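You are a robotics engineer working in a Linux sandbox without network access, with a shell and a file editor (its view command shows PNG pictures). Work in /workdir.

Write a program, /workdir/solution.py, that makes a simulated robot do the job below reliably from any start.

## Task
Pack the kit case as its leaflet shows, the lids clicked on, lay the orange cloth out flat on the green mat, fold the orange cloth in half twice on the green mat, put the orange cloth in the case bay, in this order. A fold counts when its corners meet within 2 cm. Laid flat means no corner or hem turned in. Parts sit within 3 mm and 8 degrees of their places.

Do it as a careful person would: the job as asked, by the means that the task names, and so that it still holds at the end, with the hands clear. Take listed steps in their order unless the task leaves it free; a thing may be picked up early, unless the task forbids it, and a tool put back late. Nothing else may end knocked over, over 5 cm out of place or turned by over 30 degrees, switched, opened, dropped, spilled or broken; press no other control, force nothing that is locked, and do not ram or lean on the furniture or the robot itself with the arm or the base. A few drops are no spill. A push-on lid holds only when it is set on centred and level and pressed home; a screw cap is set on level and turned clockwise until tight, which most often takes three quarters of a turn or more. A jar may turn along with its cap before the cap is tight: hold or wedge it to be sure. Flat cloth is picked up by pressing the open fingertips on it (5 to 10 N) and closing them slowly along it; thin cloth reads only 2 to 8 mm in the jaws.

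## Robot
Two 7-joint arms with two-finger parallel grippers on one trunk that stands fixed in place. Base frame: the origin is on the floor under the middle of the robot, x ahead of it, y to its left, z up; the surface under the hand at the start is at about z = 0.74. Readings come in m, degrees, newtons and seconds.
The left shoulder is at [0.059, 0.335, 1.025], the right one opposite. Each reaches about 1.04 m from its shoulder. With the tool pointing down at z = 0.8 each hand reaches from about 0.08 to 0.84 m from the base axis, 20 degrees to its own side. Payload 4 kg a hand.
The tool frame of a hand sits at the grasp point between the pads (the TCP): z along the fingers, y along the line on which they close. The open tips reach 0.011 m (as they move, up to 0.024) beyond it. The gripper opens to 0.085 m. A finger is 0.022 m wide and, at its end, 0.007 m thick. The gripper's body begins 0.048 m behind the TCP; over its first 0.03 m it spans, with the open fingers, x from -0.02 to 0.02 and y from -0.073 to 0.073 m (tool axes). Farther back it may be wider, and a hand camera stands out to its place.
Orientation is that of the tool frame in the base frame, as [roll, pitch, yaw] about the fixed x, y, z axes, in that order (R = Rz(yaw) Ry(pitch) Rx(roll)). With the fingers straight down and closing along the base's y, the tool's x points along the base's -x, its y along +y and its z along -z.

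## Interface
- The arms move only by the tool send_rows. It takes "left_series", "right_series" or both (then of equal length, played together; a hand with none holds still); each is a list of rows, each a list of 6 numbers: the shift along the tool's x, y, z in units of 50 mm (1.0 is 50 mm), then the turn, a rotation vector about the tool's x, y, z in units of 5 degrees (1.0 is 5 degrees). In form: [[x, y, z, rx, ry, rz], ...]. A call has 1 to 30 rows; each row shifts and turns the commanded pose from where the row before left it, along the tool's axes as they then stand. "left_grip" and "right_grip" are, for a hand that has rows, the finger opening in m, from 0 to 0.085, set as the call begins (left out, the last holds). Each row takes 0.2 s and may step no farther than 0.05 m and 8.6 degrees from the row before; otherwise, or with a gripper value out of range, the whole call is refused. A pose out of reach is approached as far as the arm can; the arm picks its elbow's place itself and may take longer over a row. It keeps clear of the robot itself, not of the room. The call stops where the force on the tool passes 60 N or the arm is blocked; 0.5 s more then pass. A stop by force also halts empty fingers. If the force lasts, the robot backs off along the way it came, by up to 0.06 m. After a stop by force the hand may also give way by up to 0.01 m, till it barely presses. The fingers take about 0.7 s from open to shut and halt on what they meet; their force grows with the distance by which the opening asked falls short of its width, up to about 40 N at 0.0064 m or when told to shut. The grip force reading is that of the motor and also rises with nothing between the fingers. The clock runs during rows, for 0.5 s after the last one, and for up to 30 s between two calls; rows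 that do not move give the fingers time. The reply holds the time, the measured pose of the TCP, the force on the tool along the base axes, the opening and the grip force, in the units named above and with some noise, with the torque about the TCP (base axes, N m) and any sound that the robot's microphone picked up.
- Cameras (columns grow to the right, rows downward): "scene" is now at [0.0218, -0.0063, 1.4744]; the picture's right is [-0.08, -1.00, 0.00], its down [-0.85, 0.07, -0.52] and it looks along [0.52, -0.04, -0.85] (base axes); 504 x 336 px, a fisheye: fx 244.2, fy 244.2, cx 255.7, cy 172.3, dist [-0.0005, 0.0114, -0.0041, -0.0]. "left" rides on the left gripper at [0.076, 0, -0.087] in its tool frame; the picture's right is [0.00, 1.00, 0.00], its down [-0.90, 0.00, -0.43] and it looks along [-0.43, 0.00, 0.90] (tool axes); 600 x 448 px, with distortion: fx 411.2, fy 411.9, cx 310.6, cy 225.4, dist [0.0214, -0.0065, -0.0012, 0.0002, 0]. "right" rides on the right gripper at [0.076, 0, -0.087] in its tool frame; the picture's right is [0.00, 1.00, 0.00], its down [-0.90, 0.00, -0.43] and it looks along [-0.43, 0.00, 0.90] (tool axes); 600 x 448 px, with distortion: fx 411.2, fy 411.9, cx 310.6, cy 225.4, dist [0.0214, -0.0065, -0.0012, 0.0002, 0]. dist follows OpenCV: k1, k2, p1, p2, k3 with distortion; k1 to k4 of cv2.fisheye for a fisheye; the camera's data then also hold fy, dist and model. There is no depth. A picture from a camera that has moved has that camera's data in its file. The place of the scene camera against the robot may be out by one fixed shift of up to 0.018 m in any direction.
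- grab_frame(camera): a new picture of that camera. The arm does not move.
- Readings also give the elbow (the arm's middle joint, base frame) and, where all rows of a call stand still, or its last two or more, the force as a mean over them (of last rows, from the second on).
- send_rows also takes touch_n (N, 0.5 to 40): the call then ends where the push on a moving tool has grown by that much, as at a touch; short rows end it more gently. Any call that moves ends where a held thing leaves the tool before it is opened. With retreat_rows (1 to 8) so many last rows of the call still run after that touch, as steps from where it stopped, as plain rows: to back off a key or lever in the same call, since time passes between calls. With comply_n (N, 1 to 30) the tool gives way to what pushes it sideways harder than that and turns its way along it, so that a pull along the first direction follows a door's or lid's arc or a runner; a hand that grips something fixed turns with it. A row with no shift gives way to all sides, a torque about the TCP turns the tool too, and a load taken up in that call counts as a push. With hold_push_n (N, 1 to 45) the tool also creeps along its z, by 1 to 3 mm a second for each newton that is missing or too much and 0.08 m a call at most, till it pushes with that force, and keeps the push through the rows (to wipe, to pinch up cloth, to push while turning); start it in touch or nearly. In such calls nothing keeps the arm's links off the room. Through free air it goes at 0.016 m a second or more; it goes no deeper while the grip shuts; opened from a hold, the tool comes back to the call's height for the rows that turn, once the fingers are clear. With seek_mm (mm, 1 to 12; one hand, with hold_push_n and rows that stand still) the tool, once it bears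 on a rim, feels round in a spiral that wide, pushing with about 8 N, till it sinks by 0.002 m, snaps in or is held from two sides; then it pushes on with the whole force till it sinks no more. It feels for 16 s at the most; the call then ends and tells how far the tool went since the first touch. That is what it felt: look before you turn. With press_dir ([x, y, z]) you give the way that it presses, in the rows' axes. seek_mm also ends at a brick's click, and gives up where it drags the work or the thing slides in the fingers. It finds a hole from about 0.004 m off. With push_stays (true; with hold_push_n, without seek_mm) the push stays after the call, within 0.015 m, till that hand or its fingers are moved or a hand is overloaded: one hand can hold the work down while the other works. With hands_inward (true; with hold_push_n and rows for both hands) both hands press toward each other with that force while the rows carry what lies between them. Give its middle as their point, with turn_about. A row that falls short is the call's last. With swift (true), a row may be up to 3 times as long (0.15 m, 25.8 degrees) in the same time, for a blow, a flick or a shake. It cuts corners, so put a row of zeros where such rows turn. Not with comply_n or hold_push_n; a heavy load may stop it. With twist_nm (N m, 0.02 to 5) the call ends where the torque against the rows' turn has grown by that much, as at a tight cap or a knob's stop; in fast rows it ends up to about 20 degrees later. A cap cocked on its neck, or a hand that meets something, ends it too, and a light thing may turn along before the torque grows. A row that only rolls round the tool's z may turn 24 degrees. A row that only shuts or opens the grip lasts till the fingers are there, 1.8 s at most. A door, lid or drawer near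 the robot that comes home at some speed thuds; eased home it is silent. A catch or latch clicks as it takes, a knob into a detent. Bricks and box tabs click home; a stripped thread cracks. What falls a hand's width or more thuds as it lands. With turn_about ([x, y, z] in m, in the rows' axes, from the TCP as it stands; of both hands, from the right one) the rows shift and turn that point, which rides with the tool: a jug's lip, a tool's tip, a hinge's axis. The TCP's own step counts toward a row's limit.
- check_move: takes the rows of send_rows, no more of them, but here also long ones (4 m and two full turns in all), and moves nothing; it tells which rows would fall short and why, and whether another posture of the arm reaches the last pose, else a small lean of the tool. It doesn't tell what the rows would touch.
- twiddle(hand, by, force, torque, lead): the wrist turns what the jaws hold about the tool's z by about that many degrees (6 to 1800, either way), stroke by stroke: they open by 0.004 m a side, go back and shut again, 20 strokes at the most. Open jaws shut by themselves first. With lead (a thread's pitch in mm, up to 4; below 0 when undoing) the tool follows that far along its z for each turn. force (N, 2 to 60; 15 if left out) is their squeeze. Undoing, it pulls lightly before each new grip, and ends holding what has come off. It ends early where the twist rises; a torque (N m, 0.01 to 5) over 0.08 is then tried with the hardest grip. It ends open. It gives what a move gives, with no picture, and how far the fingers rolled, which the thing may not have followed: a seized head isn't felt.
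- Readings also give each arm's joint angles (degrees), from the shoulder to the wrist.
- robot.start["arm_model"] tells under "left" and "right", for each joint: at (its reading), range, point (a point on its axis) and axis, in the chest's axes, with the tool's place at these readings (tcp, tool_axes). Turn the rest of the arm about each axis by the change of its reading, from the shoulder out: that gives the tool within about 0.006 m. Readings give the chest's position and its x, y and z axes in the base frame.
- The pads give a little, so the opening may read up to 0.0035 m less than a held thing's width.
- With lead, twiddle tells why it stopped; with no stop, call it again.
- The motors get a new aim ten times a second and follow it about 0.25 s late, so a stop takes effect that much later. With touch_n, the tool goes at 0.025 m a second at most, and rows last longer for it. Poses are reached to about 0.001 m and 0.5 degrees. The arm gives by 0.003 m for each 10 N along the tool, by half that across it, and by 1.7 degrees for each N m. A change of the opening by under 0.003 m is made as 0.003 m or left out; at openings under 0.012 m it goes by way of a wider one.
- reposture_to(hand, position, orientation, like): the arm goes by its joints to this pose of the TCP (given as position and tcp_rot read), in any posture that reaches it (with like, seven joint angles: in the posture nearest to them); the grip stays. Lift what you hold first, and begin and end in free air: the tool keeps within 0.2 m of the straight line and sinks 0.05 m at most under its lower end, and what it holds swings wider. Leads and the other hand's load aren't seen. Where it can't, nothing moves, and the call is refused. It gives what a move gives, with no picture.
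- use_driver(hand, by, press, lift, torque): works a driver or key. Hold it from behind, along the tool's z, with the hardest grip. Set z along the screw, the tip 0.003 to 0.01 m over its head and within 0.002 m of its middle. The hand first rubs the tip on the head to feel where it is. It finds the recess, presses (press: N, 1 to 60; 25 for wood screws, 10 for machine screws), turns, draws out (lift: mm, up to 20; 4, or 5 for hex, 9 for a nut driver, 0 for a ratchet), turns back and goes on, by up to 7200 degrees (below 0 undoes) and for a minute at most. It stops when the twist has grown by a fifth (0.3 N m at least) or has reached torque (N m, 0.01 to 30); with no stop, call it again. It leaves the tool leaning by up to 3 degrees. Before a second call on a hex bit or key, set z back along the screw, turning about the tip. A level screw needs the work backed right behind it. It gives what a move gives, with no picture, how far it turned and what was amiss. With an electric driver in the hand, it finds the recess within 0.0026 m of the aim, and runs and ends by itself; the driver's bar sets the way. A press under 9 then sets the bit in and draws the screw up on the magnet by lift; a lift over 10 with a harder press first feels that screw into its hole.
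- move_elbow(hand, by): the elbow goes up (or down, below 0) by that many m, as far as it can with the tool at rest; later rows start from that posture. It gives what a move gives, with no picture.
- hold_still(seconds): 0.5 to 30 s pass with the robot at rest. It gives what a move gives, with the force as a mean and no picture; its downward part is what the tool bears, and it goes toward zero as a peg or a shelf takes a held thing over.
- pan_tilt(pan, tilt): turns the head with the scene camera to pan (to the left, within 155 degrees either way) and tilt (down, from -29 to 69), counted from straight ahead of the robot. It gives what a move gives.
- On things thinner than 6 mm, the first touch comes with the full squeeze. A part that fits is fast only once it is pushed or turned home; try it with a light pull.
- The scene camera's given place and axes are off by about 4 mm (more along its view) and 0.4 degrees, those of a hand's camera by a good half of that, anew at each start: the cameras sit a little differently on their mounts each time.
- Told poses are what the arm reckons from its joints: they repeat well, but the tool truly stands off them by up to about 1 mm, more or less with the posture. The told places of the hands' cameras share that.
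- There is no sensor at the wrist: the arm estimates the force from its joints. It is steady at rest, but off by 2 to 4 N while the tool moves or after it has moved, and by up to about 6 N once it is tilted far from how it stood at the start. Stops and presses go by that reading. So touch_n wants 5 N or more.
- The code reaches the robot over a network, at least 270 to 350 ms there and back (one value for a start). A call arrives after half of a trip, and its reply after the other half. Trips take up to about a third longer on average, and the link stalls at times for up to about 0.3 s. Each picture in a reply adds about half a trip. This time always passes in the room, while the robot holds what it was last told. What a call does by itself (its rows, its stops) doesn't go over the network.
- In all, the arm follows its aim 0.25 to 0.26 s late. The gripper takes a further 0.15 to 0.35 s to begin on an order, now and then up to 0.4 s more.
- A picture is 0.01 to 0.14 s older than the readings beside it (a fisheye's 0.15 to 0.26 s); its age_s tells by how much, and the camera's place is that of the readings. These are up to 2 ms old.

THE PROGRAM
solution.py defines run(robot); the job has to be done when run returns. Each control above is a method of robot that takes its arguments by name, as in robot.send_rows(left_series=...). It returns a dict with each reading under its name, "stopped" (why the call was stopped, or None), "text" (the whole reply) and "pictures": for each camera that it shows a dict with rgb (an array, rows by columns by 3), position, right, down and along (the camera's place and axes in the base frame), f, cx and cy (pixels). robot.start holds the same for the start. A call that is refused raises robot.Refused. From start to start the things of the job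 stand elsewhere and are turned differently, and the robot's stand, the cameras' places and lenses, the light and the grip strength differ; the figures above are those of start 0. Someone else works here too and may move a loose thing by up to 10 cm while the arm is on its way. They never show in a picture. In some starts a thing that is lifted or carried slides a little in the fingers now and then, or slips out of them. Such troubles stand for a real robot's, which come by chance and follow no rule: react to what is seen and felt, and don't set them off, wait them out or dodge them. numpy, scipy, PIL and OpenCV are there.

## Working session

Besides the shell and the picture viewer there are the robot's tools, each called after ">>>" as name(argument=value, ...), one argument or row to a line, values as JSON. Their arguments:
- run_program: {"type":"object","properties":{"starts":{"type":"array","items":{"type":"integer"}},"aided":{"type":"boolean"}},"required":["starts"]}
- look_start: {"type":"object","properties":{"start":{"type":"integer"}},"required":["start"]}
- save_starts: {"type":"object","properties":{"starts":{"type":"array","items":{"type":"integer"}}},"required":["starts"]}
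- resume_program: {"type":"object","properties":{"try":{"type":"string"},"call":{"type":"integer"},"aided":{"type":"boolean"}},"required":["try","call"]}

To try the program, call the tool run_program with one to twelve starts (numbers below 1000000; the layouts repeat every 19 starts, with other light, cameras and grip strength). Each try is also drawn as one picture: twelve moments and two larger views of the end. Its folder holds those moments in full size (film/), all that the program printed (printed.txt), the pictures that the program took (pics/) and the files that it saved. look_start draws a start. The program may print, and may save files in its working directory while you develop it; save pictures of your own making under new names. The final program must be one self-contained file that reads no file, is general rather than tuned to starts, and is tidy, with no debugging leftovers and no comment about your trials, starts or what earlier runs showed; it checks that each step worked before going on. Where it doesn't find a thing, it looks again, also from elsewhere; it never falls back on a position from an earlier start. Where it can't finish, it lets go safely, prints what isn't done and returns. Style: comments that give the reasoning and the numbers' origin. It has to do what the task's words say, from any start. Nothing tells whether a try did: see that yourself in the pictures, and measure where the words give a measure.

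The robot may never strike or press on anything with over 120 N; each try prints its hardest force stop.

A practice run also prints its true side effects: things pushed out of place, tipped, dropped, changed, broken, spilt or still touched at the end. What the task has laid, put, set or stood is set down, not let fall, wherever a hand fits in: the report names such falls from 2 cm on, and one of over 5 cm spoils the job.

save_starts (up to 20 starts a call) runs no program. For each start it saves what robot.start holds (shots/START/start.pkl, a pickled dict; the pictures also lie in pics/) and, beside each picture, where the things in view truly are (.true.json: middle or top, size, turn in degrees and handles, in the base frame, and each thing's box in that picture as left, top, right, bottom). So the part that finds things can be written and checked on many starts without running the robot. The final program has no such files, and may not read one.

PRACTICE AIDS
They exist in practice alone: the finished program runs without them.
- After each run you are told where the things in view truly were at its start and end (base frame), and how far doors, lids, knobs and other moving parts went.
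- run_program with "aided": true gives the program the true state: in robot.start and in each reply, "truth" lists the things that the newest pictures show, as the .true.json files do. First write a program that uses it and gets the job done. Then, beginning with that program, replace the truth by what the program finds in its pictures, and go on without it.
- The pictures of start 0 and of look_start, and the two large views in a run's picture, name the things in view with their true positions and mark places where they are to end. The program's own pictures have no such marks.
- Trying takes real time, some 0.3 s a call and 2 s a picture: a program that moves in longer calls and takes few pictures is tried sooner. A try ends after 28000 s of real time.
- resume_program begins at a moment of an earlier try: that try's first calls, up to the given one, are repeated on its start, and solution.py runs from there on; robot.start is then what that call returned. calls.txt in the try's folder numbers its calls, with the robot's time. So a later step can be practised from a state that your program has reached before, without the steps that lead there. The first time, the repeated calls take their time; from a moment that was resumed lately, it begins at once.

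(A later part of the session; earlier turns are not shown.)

>>> run_program(
  starts=[114,119,120,121,122,123,126,128,129,130,131,132],
  aided=true,
)

```text
start 114: the program crashed; ended at 893 s after 424 calls; force stops 0; side effects: hk cloth is still touched; picture: runs/069_start114/film.png
truly, at the start (base frame, m): red parts pot middle [0.435, 0.073, 0.761], turned -96.0 degrees; yellow parts pot middle [0.439, 0.249, 0.761], turned -89.0 degrees; blue parts pot middle [0.419, 0.152, 0.761], turned -117.0 degrees; dark pusher middle [0.341, 0.055, 0.768], turned -179.0 degrees; red pot lid middle [0.346, 0.214, 0.748], turned 1.0 degrees; yellow pot lid middle [0.42, -0.093, 0.748], turned -145.0 degrees; blue pot lid middle [0.358, 0.3, 0.748], turned 106.0 degrees; orange cloth middle [0.657, -0.2, 0.758], its own corners [[0.542, -0.182, 0.741], [0.614, -0.3, 0.741], [0.774, -0.268, 0.741], [0.694, -0.141, 0.741]], 33% lying open; green mat top [0.535, -0.215, 0.74], turned -90.0 degrees; case bay top [0.621, 0.15, 0.746], turned -90.0 degrees; kit case middle [0.595, 0.15, 0.755], turned -90.0 degrees; black lock pack middle [0.495, 0.42, 0.748], turned -86.0 degrees; red lock pack middle [0.605, 0.42, 0.748], turned -93.0 degrees; blue lock pack middle [0.715, 0.42, 0.748], turned -88.0 degrees; brown mailer right inner wall middle [0.555, 0.521, 0.741], turned to 0.0 degrees (shut 90.0, open 0.0)
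truly, at the end (base frame, m): red parts pot middle [0.507, 0.234, 0.767], turned -164.0 degrees; yellow parts pot middle [0.507, 0.173, 0.767], turned -176.0 degrees; blue parts pot middle [0.507, 0.114, 0.767], turned -177.0 degrees; dark pusher middle [0.506, 0.059, 0.774], turned -179.0 degrees; red pot lid middle [0.507, 0.234, 0.79], turned 1.0 degrees; yellow pot lid middle [0.507, 0.173, 0.79], turned -145.0 degrees; blue pot lid middle [0.507, 0.114, 0.79], turned 106.0 degrees; orange cloth middle [0.639, -0.255, 0.748], its own corners [[0.641, -0.206, 0.741], [0.486, -0.321, 0.741], [0.662, -0.077, 0.75], [0.569, -0.302, 0.752]], 38% lying open; green mat top [0.535, -0.215, 0.74], turned -90.0 degrees; case bay top [0.621, 0.15, 0.746], turned -90.0 degrees; clear case lid middle [0.65, -0.572, 0.751], turned -90.0 degrees; short divider middle [0.767, -0.572, 0.757], turned -90.0 degrees; short divider middle [0.799, -0.572, 0.757], turned -90.0 degrees; black lock pack middle [0.495, 0.42, 0.748], turned -86.0 degrees; divider holder middle [0.815, -0.572, 0.746], turned -90.0 degrees; short divider middle [0.831, -0.572, 0.757], turned -90.0 degrees
truly, parts that move: brown mailer right inner wall turns from 90 (shut) to 0 (open) degrees: 0 at the start, 0 to 0 on the way, 0 at the end; brown mailer right front ear turns from 90 (shut) to 0 (open) degrees: -0 at the start, -0 to -0 on the way, -0 at the end; brown mailer right outer wall turns from 90 (shut) to 0 (open) degrees: -0 at the start, -0 to -0 on the way, -0 at the end
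time

start 119: the program ran to its end; ended at 711 s after 341 calls; force stops 0; side effects: none; picture: runs/069_start119/film.png
truly, at the start (base frame, m): red parts pot middle [0.583, 0.152, 0.761], turned -104.0 degrees; yellow parts pot middle [0.534, 0.376, 0.761], turned -85.0 degrees; blue parts pot middle [0.524, 0.077, 0.761], turned -17.0 degrees; dark pusher middle [0.479, 0.346, 0.768], turned 2.0 degrees; red pot lid middle [0.492, 0.286, 0.748], turned -84.0 degrees; yellow pot lid middle [0.511, 0.184, 0.748], turned -67.0 degrees; blue pot lid middle [0.573, 0.295, 0.748], turned 71.0 degrees; orange cloth middle [0.77, -0.131, 0.759], its own corners [[0.653, -0.098, 0.761], [0.715, -0.223, 0.741], [0.755, -0.194, 0.741], [0.842, -0.071, 0.741]], 27% lying open; green mat top [0.685, -0.115, 0.74], turned -90.0 degrees; case bay top [0.771, 0.25, 0.746], turned -90.0 degrees; kit case middle [0.745, 0.25, 0.755], turned -90.0 degrees; black lock pack middle [0.645, 0.52, 0.748], turned -86.0 degrees
truly, at the end (base frame, m): red parts pot middle [0.657, 0.334, 0.767], turned 175.0 degrees; yellow parts pot middle [0.657, 0.273, 0.767], turned -66.0 degrees; blue parts pot middle [0.657, 0.214, 0.767], turned -16.0 degrees; dark pusher middle [0.656, 0.158, 0.774], turned 2.0 degrees; red pot lid middle [0.657, 0.334, 0.79], turned -134.0 degrees; yellow pot lid middle [0.657, 0.273, 0.79], turned -67.0 degrees; blue pot lid middle [0.657, 0.214, 0.79], turned 2.0 degrees; orange cloth middle [0.764, 0.256, 0.75], its own corners [[0.714, 0.348, 0.751], [0.713, 0.341, 0.747], [0.703, 0.341, 0.747], [0.702, 0.342, 0.749]], 28% lying open; green mat top [0.685, -0.115, 0.74], turned -90.0 degrees; case bay top [0.771, 0.25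, 0.746], turned -90.0 degrees; black lock pack middle [0.645, 0.52, 0.748], turned -86.0 degrees
truly, parts that move: brown mailer right inner wall turns from 90 (shut) to 0 (open) degrees: 0 at the start, 0 to 0 on the way, 0 at the end; brown mailer right outer wall turns from 90 (shut) to 0 (open) degrees: -0 at the start, -0 to -0 on the way, -0 at the end; brown mailer right front ear turns from 90 (shut) to 0 (open) degrees: -0 at the start, -0 to -0 on the way, -0 at the end
The kit is packed and the folded cloth lies in the bay.

start 120: the program ran to its end; ended at 798 s after 391 calls; force stops 0; side effects: none; picture: runs/069_start120/film.png
truly, at the start (base frame, m): red parts pot middle [0.398, 0.006, 0.761], turned -145.0 degrees; yellow parts pot middle [0.391, 0.237, 0.761], turned 176.0 degrees; blue parts pot middle [0.344, 0.091, 0.761], turned 164.0 degrees; dark pusher middle [0.392, 0.162, 0.768], turned -1.0 degrees; red pot lid middle [0.389, -0.186, 0.748], turned -10.0 degrees; yellow pot lid middle [0.321, 0.017, 0.748], turned 40.0 degrees; blue pot lid middle [0.491, -0.167, 0.748], turned -27.0 degrees; orange cloth middle [0.637, -0.227, 0.763], its own corners [[0.562, -0.205, 0.741], [0.634, -0.327, 0.742], [0.649, -0.297, 0.746], [0.637, -0.131, 0.741]], 23% lying open; green mat top [0.535, -0.265, 0.74], turned -90.0 degrees; case bay top [0.621, 0.1, 0.746], turned -90.0 degrees; kit case middle [0.595, 0.1, 0.755], turned -90.0 degrees
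truly, at the end (base frame, m): red parts pot middle [0.507, 0.183, 0.767], turned 176.0 degrees; yellow parts pot middle [0.507, 0.124, 0.767], turned 175.0 degrees; blue parts pot middle [0.507, 0.063, 0.767], turned 164.0 degrees; dark pusher middle [0.507, 0.007, 0.774], turned -1.0 degrees; red pot lid middle [0.507, 0.183, 0.79], turned -9.0 degrees; yellow pot lid middle [0.507, 0.124, 0.79], turned 40.0 degrees; blue pot lid middle [0.507, 0.063, 0.79], turned -26.0 degrees; orange cloth middle [0.614, 0.11, 0.75], its own corners [[0.563, 0.2, 0.747], [0.562, 0.2, 0.749], [0.562, 0.201, 0.75], [0.56, 0.191, 0.747]], 26% lying open; green mat top [0.535, -0.265, 0.74], turned -90.0 degrees; case bay top [0.622, 0.099, 0.746], turned -90.0 degrees; black lock pack middle [0.495, 0.37, 0.748], turned -86.0 degrees; brown mailer right front ear middle [0.468, 0.55, 0.741], turned to -0.0 degrees (shut 90.0, open 0.0); brown mailer right inner wall middle [0.555, 0.471, 0.741], turned to 0.0 degrees (shut 90.0, open 0.0); red lock pack middle [0.605, 0.37, 0.748], turned -93.0 degrees; brown mailer right outer wall middle [0.555, 0.54, 0.741], turned to -0.0 degrees (shut 90.0, open 0.0); brown mailer front wall middle [0.467, 0.66, 0.741], turned to 0.0 degrees (shut 90.0, open 0.0)
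truly, parts that move: brown mailer right front ear turns from 90 (shut) to 0 (open) degrees: -0 at the start, -0 to -0 on the way, -0 at the end; brown mailer right inner wall turns from 90 (shut) to 0 (open) degrees: 0 at the start, 0 to 0 on the way, 0 at the end; brown mailer right wall top turns from 90 (shut) to 0 (open) degrees: 0 at the start, 0 to 0 on the way, 0 at the end; brown mailer right outer wall turns from 90 (shut) to 0 (open) degrees: -0 at the start, -0 to -0 on the way, -0 at the end; brown mailer front wall turns from 90 (shut) to 0 (open) degrees: 0 at the start, 0 to 0 on the way, 0 at the end
The kit is packed and the folded cloth lies in the bay.

start 121: the program crashed; ended at 972 s after 463 calls; force stops 0; side effects: hk cloth is still touched; picture: runs/069_start121/film.png
truly, at the start (base frame, m): red parts pot middle [0.465, 0.121, 0.761], turned -80.0 degrees; yellow parts pot middle [0.455, 0.289, 0.761], turned -125.0 degrees; blue parts pot middle [0.508, -0.063, 0.761], turned -37.0 degrees; dark pusher middle [0.405, 0.104, 0.768], turned 95.0 degrees; red pot lid middle [0.374, 0.274, 0.748], turned -32.0 degrees; yellow pot lid middle [0.416, 0.197, 0.748], turned 93.0 degrees; blue pot lid middle [0.478, 0.204, 0.748], turned -177.0 degrees; orange cloth middle [0.657, -0.124, 0.759], its own corners [[0.574, -0.089, 0.741], [0.614, -0.229, 0.741], [0.754, -0.197, 0.742], [0.699, -0.051, 0.742]], 29% lying open; green mat top [0.585, -0.165, 0.74], turned -90.0 degrees; case bay top [0.671, 0.2, 0.746], turned -90.0 degrees; kit case middle [0.645, 0.2, 0.755], turned -90.0 degrees; black lock pack middle [0.545, 0.47, 0.748], turned -86.0 degrees; red lock pack middle [0.655, 0.47, 0.748], turned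 -93.0 degrees; brown mailer right inner wall middle [0.605, 0.571, 0.741], turned to 0.0 degrees (shut 90.0, open 0.0); blue lock pack middle [0.765, 0.47, 0.748], turned -88.0 degrees
truly, at the end (base frame, m): red parts pot middle [0.557, 0.284, 0.767], turned -128.0 degrees; yellow parts pot middle [0.557, 0.224, 0.767], turned -172.0 degrees; blue parts pot middle [0.557, 0.163, 0.767], turned -36.0 degrees; dark pusher middle [0.557, 0.108, 0.774], turned 96.0 degrees; red pot lid middle [0.557, 0.284, 0.79], turned -29.0 degrees; yellow pot lid middle [0.557, 0.224, 0.79], turned 25.0 degrees; blue pot lid middle [0.557, 0.163, 0.79], turned 115.0 degrees; orange cloth middle [0.478, -0.133, 0.744], its own corners [[0.394, -0.006, 0.745], [0.404, -0.262, 0.745], [0.388, -0.256, 0.741], [0.409, 0.0, 0.741]], 47% lying open; green mat top [0.585, -0.165, 0.74], turned -90.0 degrees; case bay top [0.672, 0.2, 0.746], turned -90.0 degrees; kit case middle [0.646, 0.2, 0.755], turned -90.0 degrees; clear case lid middle [0.7, -0.522, 0.751], turned -90.0 degrees; short divider middle [0.817, -0.522, 0.757], turned -90.0 degrees
truly, parts that move: brown mailer right inner wall turns from 90 (shut) to 0 (open) degrees: 0 at the start, 0 to 0 on the way, 0 at the end; brown mailer right front ear turns from 90 (shut) to 0 (open) degrees: -0 at the start, -0 to -0 on the way, -0 at the end; brown mailer right wall top turns from 90 (shut) to 0 (open) degrees: 0 at the start, 0 to 0 on the way, 0 at the end; brown mailer right outer wall turns from 90 (shut) to 0 (open) degrees: -0 at the start, -0 to -0 on the way, -0 at the end
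time

start 122: the program ran to its end; ended at 762 s after 372 calls; force stops 0; side effects: none; picture: runs/069_start122/film.png
truly, at the start (base frame, m): red parts pot middle [0.55, 0.191, 0.761], turned 74.0 degrees; yellow parts pot middle [0.62, 0.412, 0.761], turned -90.0 degrees; blue parts pot middle [0.57, 0.268, 0.761], turned -81.0 degrees; dark pusher middle [0.541, 0.055, 0.768], turned -33.0 degrees; red pot lid middle [0.48, 0.248, 0.748], turned -89.0 degrees; yellow pot lid middle [0.563, -0.034, 0.748], turned 91.0 degrees; blue pot lid middle [0.516, 0.36, 0.748], turned -11.0 degrees; orange cloth middle [0.766, -0.139, 0.759], its own corners [[0.676, -0.127, 0.742], [0.764, -0.216, 0.741], [0.766, -0.217, 0.747], [0.796, -0.054, 0.751]], 25% lying open; green mat top [0.685, -0.115, 0.74], turned -90.0 degrees; case bay top [0.771, 0.25, 0.746], turned -90.0 degrees; kit case middle [0.745, 0.25, 0.755], turned -90.0 degrees; black lock pack middle [0.645, 0.52, 0.748], turned -86.0 degrees
truly, at the end (base frame, m): red parts pot middle [0.658, 0.335, 0.767], turned 44.0 degrees; yellow parts pot middle [0.658, 0.275, 0.767], turned -90.0 degrees; blue parts pot middle [0.658, 0.215, 0.767], turned -141.0 degrees; dark pusher middle [0.657, 0.159, 0.774], turned -32.0 degrees; red pot lid middle [0.658, 0.335, 0.79], turned -90.0 degrees; yellow pot lid middle [0.658, 0.275, 0.79], turned 91.0 degrees; blue pot lid middle [0.658, 0.215, 0.79], turned -10.0 degrees; orange cloth middle [0.762, 0.253, 0.75], its own corners [[0.697, 0.337, 0.749], [0.696, 0.336, 0.755], [0.716, 0.342, 0.755], [0.698, 0.336, 0.747]], 26% lying open; green mat top [0.685, -0.115, 0.74], turned -90.0 degrees; case bay top [0.772, 0.25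, 0.746], turned -90.0 degrees; black lock pack middle [0.645, 0.52, 0.748], turned -86.0 degrees
truly, parts that move: brown mailer right inner wall turns from 90 (shut) to 0 (open) degrees: 0 at the start, 0 to 0 on the way, 0 at the end; brown mailer right outer wall turns from 90 (shut) to 0 (open) degrees: -0 at the start, -0 to -0 on the way, -0 at the end; brown mailer right front ear turns from 90 (shut) to 0 (open) degrees: -0 at the start, -0 to -0 on the way, -0 at the end
The kit is packed and the folded cloth lies in the bay.

start 123: the program crashed; ended at 946 s after 448 calls; force stops 0; side effects: none; picture: runs/069_start123/film.png
truly, at the start (base frame, m): red parts pot middle [0.413, 0.098, 0.761], turned -98.0 degrees; yellow parts pot middle [0.339, 0.2, 0.761], turned 125.0 degrees; blue parts pot middle [0.572, -0.046, 0.761], turned 42.0 degrees; dark pusher middle [0.468, -0.042, 0.768], turned 107.0 degrees; red pot lid middle [0.342, 0.062, 0.748], turned -172.0 degrees; yellow pot lid middle [0.421, 0.212, 0.748], turned 139.0 degrees; blue pot lid middle [0.415, 0.291, 0.748], turned -113.0 degrees; orange cloth middle [0.639, -0.254, 0.761], its own corners [[0.557, -0.24, 0.741], [0.626, -0.361, 0.742], [0.76, -0.28, 0.741], [0.638, -0.151, 0.742]], 28% lying open; green mat top [0.535, -0.215, 0.74], turned -90.0 degrees; case bay top [0.621, 0.15, 0.746], turned -90.0 degrees; kit case middle [0.595, 0.15, 0.755], turned -90.0 degrees; black lock pack middle [0.495, 0.42, 0.748], turned -86.0 degrees; red lock pack middle [0.605, 0.42, 0.748], turned -93.0 degrees; blue lock pack middle [0.715, 0.42, 0.748], turned -88.0 degrees; brown mailer right inner wall middle [0.555, 0.521, 0.741], turned to 0.0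 degrees (shut 90.0, open 0.0); brown mailer right wall top middle [0.555, 0.555, 0.741], turned to 0.0 degrees (shut 90.0, open 0.0)
truly, at the end (base frame, m): red parts pot middle [0.507, 0.233, 0.767], turned -166.0 degrees; yellow parts pot middle [0.507, 0.173, 0.767], turned 75.0 degrees; blue parts pot middle [0.506, 0.113, 0.767], turned 44.0 degrees; dark pusher middle [0.507, 0.057, 0.774], turned 107.0 degrees; red pot lid middle [0.507, 0.233, 0.79], turned -171.0 degrees; yellow pot lid middle [0.507, 0.173, 0.79], turned 81.0 degrees; blue pot lid middle [0.506, 0.113, 0.79], turned -122.0 degrees; orange cloth middle [0.544, -0.167, 0.744], its own corners [[0.486, -0.08, 0.75], [0.49, -0.081, 0.741], [0.473, -0.092, 0.741], [0.473, -0.091, 0.745]], 27% lying open; green mat top [0.535, -0.215, 0.74], turned -90.0 degrees; case bay top [0.621, 0.149, 0.746], turned -90.0 degrees; black lock pack middle [0.495, 0.42, 0.748], turned -86.0 degrees; red lock pack middle [0.605, 0.42, 0.748], turned -93.0 degrees; brown mailer right inner wall middle [0.555, 0.521, 0.741], turned to 0.0 degrees (shut 90.0, open 0.0); brown mailer right front ear middle [0.468, 0.6, 0.741], turned to -0.0 degrees (shut 90.0, open 0.0); brown mailer right outer wall middle [0.555, 0.59, 0.741], turned to -0.0 degrees (shut 90.0, open 0.0); kit case middle [0.595, 0.149, 0.755], turned -90.0 degrees
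truly, parts that move: brown mailer right inner wall turns from 90 (shut) to 0 (open) degrees: 0 at the start, 0 to 0 on the way, 0 at the end; brown mailer right wall top turns from 90 (shut) to 0 (open) degrees: 0 at the start, 0 to 0 on the way, 0 at the end; brown mailer right front ear turns from 90 (shut) to 0 (open) degrees: -0 at the start, -0 to -0 on the way, -0 at the end; brown mailer right outer wall turns from 90 (shut) to 0 (open) degrees: -0 at the start, -0 to -0 on the way, -0 at the end
dev stop

start 126: the program ran to its end; ended at 781 s after 381 calls; force stops 0; side effects: none; picture: runs/069_start126/film.png
truly, at the start (base frame, m): red parts pot middle [0.515, -0.069, 0.761], turned 163.0 degrees; yellow parts pot middle [0.485, 0.364, 0.761], turned -93.0 degrees; blue parts pot middle [0.405, 0.301, 0.761], turned -139.0 degrees; dark pusher middle [0.442, 0.18, 0.768], turned -107.0 degrees; red pot lid middle [0.398, 0.119, 0.748], turned 85.0 degrees; yellow pot lid middle [0.553, 0.049, 0.748], turned 6.0 degrees; blue pot lid middle [0.381, 0.383, 0.748], turned 134.0 degrees; orange cloth middle [0.686, -0.128, 0.762], its own corners [[0.603, -0.095, 0.747], [0.662, -0.218, 0.742], [0.692, -0.195, 0.741], [0.711, -0.036, 0.742]], 23% lying open; green mat top [0.585, -0.115, 0.74], turned -90.0 degrees; case bay top [0.671, 0.25, 0.746], turned -90.0 degrees; kit case middle [0.645, 0.25, 0.755], turned -90.0 degrees; clear case lid middle [0.7, -0.472, 0.751], turned -90.0 degrees
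truly, at the end (base frame, m): red parts pot middle [0.557, 0.334, 0.767], turned 156.0 degrees; yellow parts pot middle [0.557, 0.274, 0.767], turned -155.0 degrees; blue parts pot middle [0.557, 0.214, 0.767], turned -141.0 degrees; dark pusher middle [0.556, 0.158, 0.774], turned -109.0 degrees; red pot lid middle [0.557, 0.334, 0.79], turned 98.0 degrees; yellow pot lid middle [0.557, 0.274, 0.79], turned 4.0 degrees; blue pot lid middle [0.557, 0.214, 0.79], turned 134.0 degrees; orange cloth middle [0.662, 0.255, 0.75], its own corners [[0.614, 0.347, 0.749], [0.614, 0.34, 0.747], [0.598, 0.338, 0.747], [0.597, 0.341, 0.751]], 27% lying open; green mat top [0.585, -0.115, 0.74], turned -90.0 degrees; case bay top [0.671, 0.25, 0.746], turned -90.0 degrees; black lock pack middle [0.545, 0.52, 0.748], turned -86.0 degrees; kit case middle [0.645, 0.25, 0.755], turned -90.0 degrees; red lock pack middle [0.655, 0.52, 0.748], turned -93.0 degrees; brown mailer right inner wall middle [0.605, 0.621, 0.741], turned to 0.0 degrees (shut 90.0, open 0.0); clear case lid middle [0.7, -0.472, 0.751], turned -90.0 degrees; brown mailer right front ear middle [0.518, 0.7, 0.741], turned to -0.0 degrees (shut 90.0, open 0.0)
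truly, parts that move: brown mailer right inner wall turns from 90 (shut) to 0 (open) degrees: 0 at the start, 0 to 0 on the way, 0 at the end; brown mailer right front ear turns from 90 (shut) to 0 (open) degrees: -0 at the start, -0 to -0 on the way, -0 at the end; brown mailer right outer wall turns from 90 (shut) to 0 (open) degrees: -0 at the start, -0 to -0 on the way, -0 at the end
The kit is packed and the folded cloth lies in the bay.

start 128: the program crashed; ended at 760 s after 371 calls; force stops 0; side effects: none; picture: runs/069_start128/film.png
truly, at the start (base frame, m): red parts pot middle [0.546, 0.016, 0.761], turned 26.0 degrees; yellow parts pot middle [0.515, 0.383, 0.761], turned 28.0 degrees; blue parts pot middle [0.488, 0.189, 0.761], turned -4.0 degrees; dark pusher middle [0.514, 0.112, 0.768], turned -163.0 degrees; red pot lid middle [0.513, 0.291, 0.748], turned -97.0 degrees; yellow pot lid middle [0.443, 0.102, 0.748], turned 98.0 degrees; blue pot lid middle [0.443, 0.263, 0.748], turned 155.0 degrees; orange cloth middle [0.706, -0.116, 0.756], its own corners [[0.621, -0.074, 0.741], [0.638, -0.213, 0.741], [0.804, -0.212, 0.741], [0.744, -0.051, 0.741]], 38% lying open; green mat top [0.635, -0.115, 0.74], turned -90.0 degrees; case bay top [0.721, 0.25, 0.746], turned -90.0 degrees; kit case middle [0.695, 0.25, 0.755], turned -90.0 degrees; black lock pack middle [0.595, 0.52, 0.748], turned -86.0 degrees
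truly, at the end (base frame, m): red parts pot middle [0.607, 0.333, 0.767], turned 25.0 degrees; yellow parts pot middle [0.607, 0.274, 0.767], turned 10.0 degrees; blue parts pot middle [0.607, 0.214, 0.767], turned -4.0 degrees; dark pusher middle [0.607, 0.158, 0.774], turned -153.0 degrees; red pot lid middle [0.607, 0.333, 0.79], turned 175.0 degrees; yellow pot lid middle [0.607, 0.274, 0.79], turned 47.0 degrees; blue pot lid middle [0.607, 0.214, 0.79], turned 154.0 degrees; orange cloth middle [0.53, -0.094, 0.746], its own corners [[0.413, -0.146, 0.752], [0.415, -0.101, 0.758], [0.488, 0.015, 0.747], [0.496, 0.019, 0.746]], 35% lying open; green mat top [0.635, -0.115, 0.74], turned -90.0 degrees; case bay top [0.721, 0.25, 0.746], turned -90.0 degrees; black lock pack middle [0.595, 0.52, 0.748], turned -86.0 degrees; kit case middle [0.695, 0.25, 0.755], turned -90.0 degrees; red lock pack middle [0.705, 0.52, 0.748], turned -93.0 degrees; brown mailer right inner wall middle [0.655, 0.621, 0.741], turned to 0.0 degrees (shut 90.0, open 0.0); brown mailer right front ear middle [0.568, 0.7, 0.741], turned to -0.0 degrees (shut 90.0, open 0.0)
truly, parts that move: brown mailer right inner wall turns from 90 (shut) to 0 (open) degrees: 0 at the start, 0 to 0 on the way, 0 at the end; brown mailer right front ear turns from 90 (shut) to 0 (open) degrees: -0 at the start, -0 to -0 on the way, -0 at the end; brown mailer right outer wall turns from 90 (shut) to 0 (open) degrees: -0 at the start, -0 to -0 on the way, -0 at the end
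dev stop

start 129: the program ran to its end; ended at 771 s after 374 calls; force stops 0; side effects: none; picture: runs/069_start129/film.png
truly, at the start (base frame, m): red parts pot middle [0.354, 0.171, 0.761], turned 17.0 degrees; yellow parts pot middle [0.351, 0.343, 0.761], turned -20.0 degrees; blue parts pot middle [0.521, 0.415, 0.761], turned -155.0 degrees; dark pusher middle [0.412, 0.146, 0.768], turned 171.0 degrees; red pot lid middle [0.445, -0.069, 0.748], turned -80.0 degrees; yellow pot lid middle [0.352, 0.253, 0.748], turned 125.0 degrees; blue pot lid middle [0.428, 0.223, 0.748], turned 177.0 degrees; orange cloth middle [0.626, -0.055, 0.76], its own corners [[0.524, -0.042, 0.741], [0.608, -0.167, 0.741], [0.754, -0.094, 0.741], [0.637, 0.029, 0.741]], 30% lying open; green mat top [0.535, -0.115, 0.74], turned -90.0 degrees; case bay top [0.621, 0.25, 0.746], turned -90.0 degrees; kit case middle [0.595, 0.25, 0.755], turned -90.0 degrees; black lock pack middle [0.495, 0.52, 0.748], turned -86.0 degrees; clear case lid middle [0.65, -0.472, 0.751], turned -90.0 degrees; red lock pack middle [0.605, 0.52, 0.748], turned -93.0 degrees
truly, at the end (base frame, m): red parts pot middle [0.506, 0.333, 0.767], turned 7.0 degrees; yellow parts pot middle [0.506, 0.273, 0.767], turned -21.0 degrees; blue parts pot middle [0.506, 0.213, 0.767], turned -164.0 degrees; dark pusher middle [0.506, 0.157, 0.774], turned 141.0 degrees; red pot lid middle [0.506, 0.333, 0.79], turned -81.0 degrees; yellow pot lid middle [0.506, 0.273, 0.79], turned 100.0 degrees; blue pot lid middle [0.506, 0.213, 0.79], turned 65.0 degrees; orange cloth middle [0.615, 0.251, 0.75], its own corners [[0.551, 0.331, 0.756], [0.549, 0.332, 0.747], [0.549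, 0.333, 0.749], [0.55, 0.329, 0.757]], 27% lying open; green mat top [0.535, -0.115, 0.74], turned -90.0 degrees; case bay top [0.621, 0.249, 0.746], turned -90.0 degrees; black lock pack middle [0.495, 0.52, 0.748], turned -86.0 degrees; red lock pack middle [0.605, 0.52, 0.748], turned -93.0 degrees; kit case middle [0.595, 0.249, 0.755], turned -90.0 degrees; clear case lid middle [0.65, -0.472, 0.751], turned -90.0 degrees; brown mailer right inner wall middle [0.555, 0.621, 0.741], turned to 0.0 degrees (shut 90.0, open 0.0); brown mailer right front ear middle [0.468, 0.7, 0.741], turned to -0.0 degrees (shut 90.0, open 0.0)
truly, parts that move: brown mailer right inner wall turns from 90 (shut) to 0 (open) degrees: 0 at the start, 0 to 0 on the way, 0 at the end; brown mailer right front ear turns from 90 (shut) to 0 (open) degrees: -0 at the start, -0 to -0 on the way, -0 at the end; brown mailer right outer wall turns from 90 (shut) to 0 (open) degrees: -0 at the start, -0 to -0 on the way, -0 at the end
The kit is packed and the folded cloth lies in the bay.

start 130: the program crashed; ended at 843 s after 403 calls; force stops 0; side effects: hk cloth is still touched; picture: runs/069_start130/film.png
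truly, at the start (base frame, m): red parts pot middle [0.418, 0.069, 0.761], turned -151.0 degrees; yellow parts pot middle [0.426, 0.285, 0.761], turned -107.0 degrees; blue parts pot middle [0.341, 0.042, 0.761], turned -133.0 degrees; dark pusher middle [0.381, -0.141, 0.768], turned -29.0 degrees; red pot lid middle [0.409, 0.162, 0.748], turned -96.0 degrees; yellow pot lid middle [0.331, 0.185, 0.748], turned -166.0 degrees; blue pot lid middle [0.347, 0.278, 0.748], turned -87.0 degrees; orange cloth middle [0.598, -0.152, 0.764], its own corners [[0.536, -0.119, 0.742], [0.585, -0.244, 0.741], [0.595, -0.187, 0.751], [0.615, -0.056, 0.741]], 22% lying open; green mat top [0.535, -0.215, 0.74], turned -90.0 degrees; case bay top [0.621, 0.15, 0.746], turned -90.0 degrees; kit case middle [0.595, 0.15, 0.755], turned -90.0 degrees; black lock pack middle [0.495, 0.42, 0.748], turned -86.0 degrees; red lock pack middle [0.605, 0.42, 0.748], turned -93.0 degrees; blue lock pack middle [0.715, 0.42, 0.748], turned -88.0 degrees; brown mailer right inner wall middle [0.555, 0.521, 0.741], turned to 0.0 degrees (shut 90.0, open 0.0)
truly, at the end (base frame, m): red parts pot middle [0.507, 0.232, 0.767], turned 149.0 degrees; yellow parts pot middle [0.507, 0.172, 0.767], turned -157.0 degrees; blue parts pot middle [0.507, 0.112, 0.767], turned -123.0 degrees; dark pusher middle [0.507, 0.056, 0.774], turned -28.0 degrees; red pot lid middle [0.507, 0.232, 0.79], turned -147.0 degrees; yellow pot lid middle [0.507, 0.172, 0.79], turned -170.0 degrees; blue pot lid middle [0.507, 0.112, 0.79], turned -86.0 degrees; orange cloth middle [0.664, -0.235, 0.753], its own corners [[0.673, -0.225, 0.776], [0.568, -0.182, 0.744], [0.564, -0.176, 0.748], [0.659, -0.248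, 0.781]], 20% lying open; green mat top [0.535, -0.215, 0.74], turned -90.0 degrees; case bay top [0.621, 0.149, 0.746], turned -90.0 degrees; clear case lid middle [0.65, -0.572, 0.751], turned -90.0 degrees; black lock pack middle [0.495, 0.42, 0.748], turned -86.0 degrees; short divider middle [0.767, -0.572, 0.757], turned -90.0 degrees; short divider middle [0.799, -0.572, 0.757], turned -90.0 degrees; divider holder middle [0.815, -0.572, 0.746], turned -90.0 degrees; short divider middle [0.831, -0.572, 0.757], turned -90.0 degrees
truly, parts that move: brown mailer right inner wall turns from 90 (shut) to 0 (open) degrees: 0 at the start, 0 to 0 on the way, 0 at the end; brown mailer right front ear turns from 90 (shut) to 0 (open) degrees: -0 at the start, -0 to -0 on the way, -0 at the end; brown mailer right wall top turns from 90 (shut) to 0 (open) degrees: 0 at the start, 0 to 0 on the way, 0 at the end; brown mailer right outer wall turns from 90 (shut) to 0 (open) degrees: -0 at the start, -0 to -0 on the way, -0 at the end
time

start 131: the program crashed; ended at 863 s after 404 calls; force stops 0; side effects: none; picture: runs/069_start131/film.png
truly, at the start (base frame, m): red parts pot middle [0.361, -0.079, 0.761], turned -35.0 degrees; yellow parts pot middle [0.414, 0.17, 0.761], turned 81.0 degrees; blue parts pot middle [0.432, 0.284, 0.761], turned -16.0 degrees; dark pusher middle [0.419, 0.028, 0.768], turned -8.0 degrees; red pot lid middle [0.336, 0.14, 0.748], turned 53.0 degrees; yellow pot lid middle [0.319, 0.058, 0.748], turned -19.0 degrees; blue pot lid middle [0.333, 0.258, 0.748], turned -93.0 degrees; orange cloth middle [0.66, -0.253, 0.76], its own corners [[0.583, -0.219, 0.742], [0.59, -0.345, 0.742], [0.771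, -0.31, 0.741], [0.68, -0.171, 0.742]], 27% lying open; green mat top [0.535, -0.215, 0.74], turned -90.0 degrees; case bay top [0.621, 0.15, 0.746], turned -90.0 degrees; kit case middle [0.595, 0.15, 0.755], turned -90.0 degrees; black lock pack middle [0.495, 0.42, 0.748], turned -86.0 degrees; red lock pack middle [0.605, 0.42, 0.748], turned -93.0 degrees; blue lock pack middle [0.715, 0.42, 0.748], turned -88.0 degrees; brown mailer right inner wall middle [0.555, 0.521, 0.741], turned to 0.0 degrees (shut 90.0, open 0.0)
truly, at the end (base frame, m): red parts pot middle [0.506, 0.235, 0.767], turned -29.0 degrees; yellow parts pot middle [0.507, 0.174, 0.767], turned 18.0 degrees; blue parts pot middle [0.506, 0.114, 0.767], turned -45.0 degrees; dark pusher middle [0.506, 0.059, 0.774], turned -58.0 degrees; red pot lid middle [0.506, 0.235, 0.79], turned 45.0 degrees; yellow pot lid middle [0.507, 0.174, 0.79], turned -20.0 degrees; blue pot lid middle [0.506, 0.114, 0.79], turned -93.0 degrees; orange cloth middle [0.422, -0.182, 0.742], its own corners [[0.345, -0.05, 0.741], [0.334, -0.306, 0.741], [0.337, -0.308, 0.742], [0.34, -0.054, 0.742]], 51% lying open; green mat top [0.535, -0.215, 0.74], turned -90.0 degrees; case bay top [0.621, 0.15, 0.746], turned -90.0 degrees; black lock pack middle [0.495, 0.42, 0.748], turned -86.0 degrees; red lock pack middle [0.605, 0.42, 0.748], turned -93.0 degrees; brown mailer right inner wall middle [0.555, 0.521, 0.741], turned to 0.0 degrees (shut 90.0, open 0.0); brown mailer right front ear middle [0.468, 0.6, 0.741], turned to -0.0 degrees (shut 90.0, open 0.0); brown mailer right outer wall middle [0.555, 0.59, 0.741], turned to -0.0 degrees (shut 90.0, open 0.0); kit case middle [0.595, 0.15, 0.755], turned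 -90.0 degrees
truly, parts that move: brown mailer right inner wall turns from 90 (shut) to 0 (open) degrees: 0 at the start, 0 to 0 on the way, 0 at the end; brown mailer right front ear turns from 90 (shut) to 0 (open) degrees: -0 at the start, -0 to -0 on the way, -0 at the end; brown mailer right outer wall turns from 90 (shut) to 0 (open) degrees: -0 at the start, -0 to -0 on the way, -0 at the end
dev stop

start 132: the program ran to its end; ended at 786 s after 383 calls; force stops 0; side effects: none; picture: runs/069_start132/film.png
truly, at the start (base frame, m): red parts pot middle [0.516, -0.035, 0.761], turned -163.0 degrees; yellow parts pot middle [0.513, 0.302, 0.761], turned -14.0 degrees; blue parts pot middle [0.521, 0.224, 0.761], turned -80.0 degrees; dark pusher middle [0.457, 0.148, 0.768], turned 76.0 degrees; red pot lid middle [0.445, 0.215, 0.748], turned -92.0 degrees; yellow pot lid middle [0.516, 0.122, 0.748], turned 106.0 degrees; blue pot lid middle [0.44, 0.337, 0.748], turned -37.0 degrees; orange cloth middle [0.769, -0.159, 0.757], its own corners [[0.691, -0.123, 0.741], [0.713, -0.256, 0.741], [0.905, -0.222, 0.741], [0.819, -0.074, 0.741]], 35% lying open; green mat top [0.635, -0.165, 0.74], turned -90.0 degrees; case bay top [0.721, 0.2, 0.746], turned -90.0 degrees; kit case middle [0.695, 0.2, 0.755], turned -90.0 degrees
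truly, at the end (base frame, m): red parts pot middle [0.607, 0.283, 0.767], turned -162.0 degrees; yellow parts pot middle [0.607, 0.223, 0.767], turned -56.0 degrees; blue parts pot middle [0.607, 0.164, 0.767], turned -120.0 degrees; dark pusher middle [0.607, 0.108, 0.774], turned 76.0 degrees; red pot lid middle [0.607, 0.283, 0.79], turned -92.0 degrees; yellow pot lid middle [0.607, 0.223, 0.79], turned 44.0 degrees; blue pot lid middle [0.607, 0.164, 0.79], turned -37.0 degrees; orange cloth middle [0.722, 0.202, 0.751], its own corners [[0.66, 0.282, 0.752], [0.66, 0.285, 0.75], [0.665, 0.287, 0.747], [0.664, 0.281, 0.753]], 26% lying open; green mat top [0.635, -0.165, 0.74], turned -90.0 degrees; case bay top [0.721, 0.2, 0.746], turned -90.0 degrees; black lock pack middle [0.595, 0.47, 0.748], turned -86.0 degrees; brown mailer right front ear middle [0.568, 0.65, 0.741], turned to -0.0 degrees (shut 90.0, open 0.0); red lock pack middle [0.705, 0.47, 0.748], turned -93.0 degrees; brown mailer right inner wall middle [0.655, 0.571, 0.741], turned to 0.0 degrees (shut 90.0, open 0.0); kit case middle [0.695, 0.2, 0.755], turned -90.0 degrees
truly, parts that move: brown mailer right front ear turns from 90 (shut) to 0 (open) degrees: -0 at the start, -0 to -0 on the way, -0 at the end; brown mailer right inner wall turns from 90 (shut) to 0 (open) degrees: 0 at the start, 0 to 0 on the way, 0 at the end; brown mailer right outer wall turns from 90 (shut) to 0 (open) degrees: -0 at the start, -0 to -0 on the way, -0 at the end
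The kit is packed and the folded cloth lies in the bay.
```

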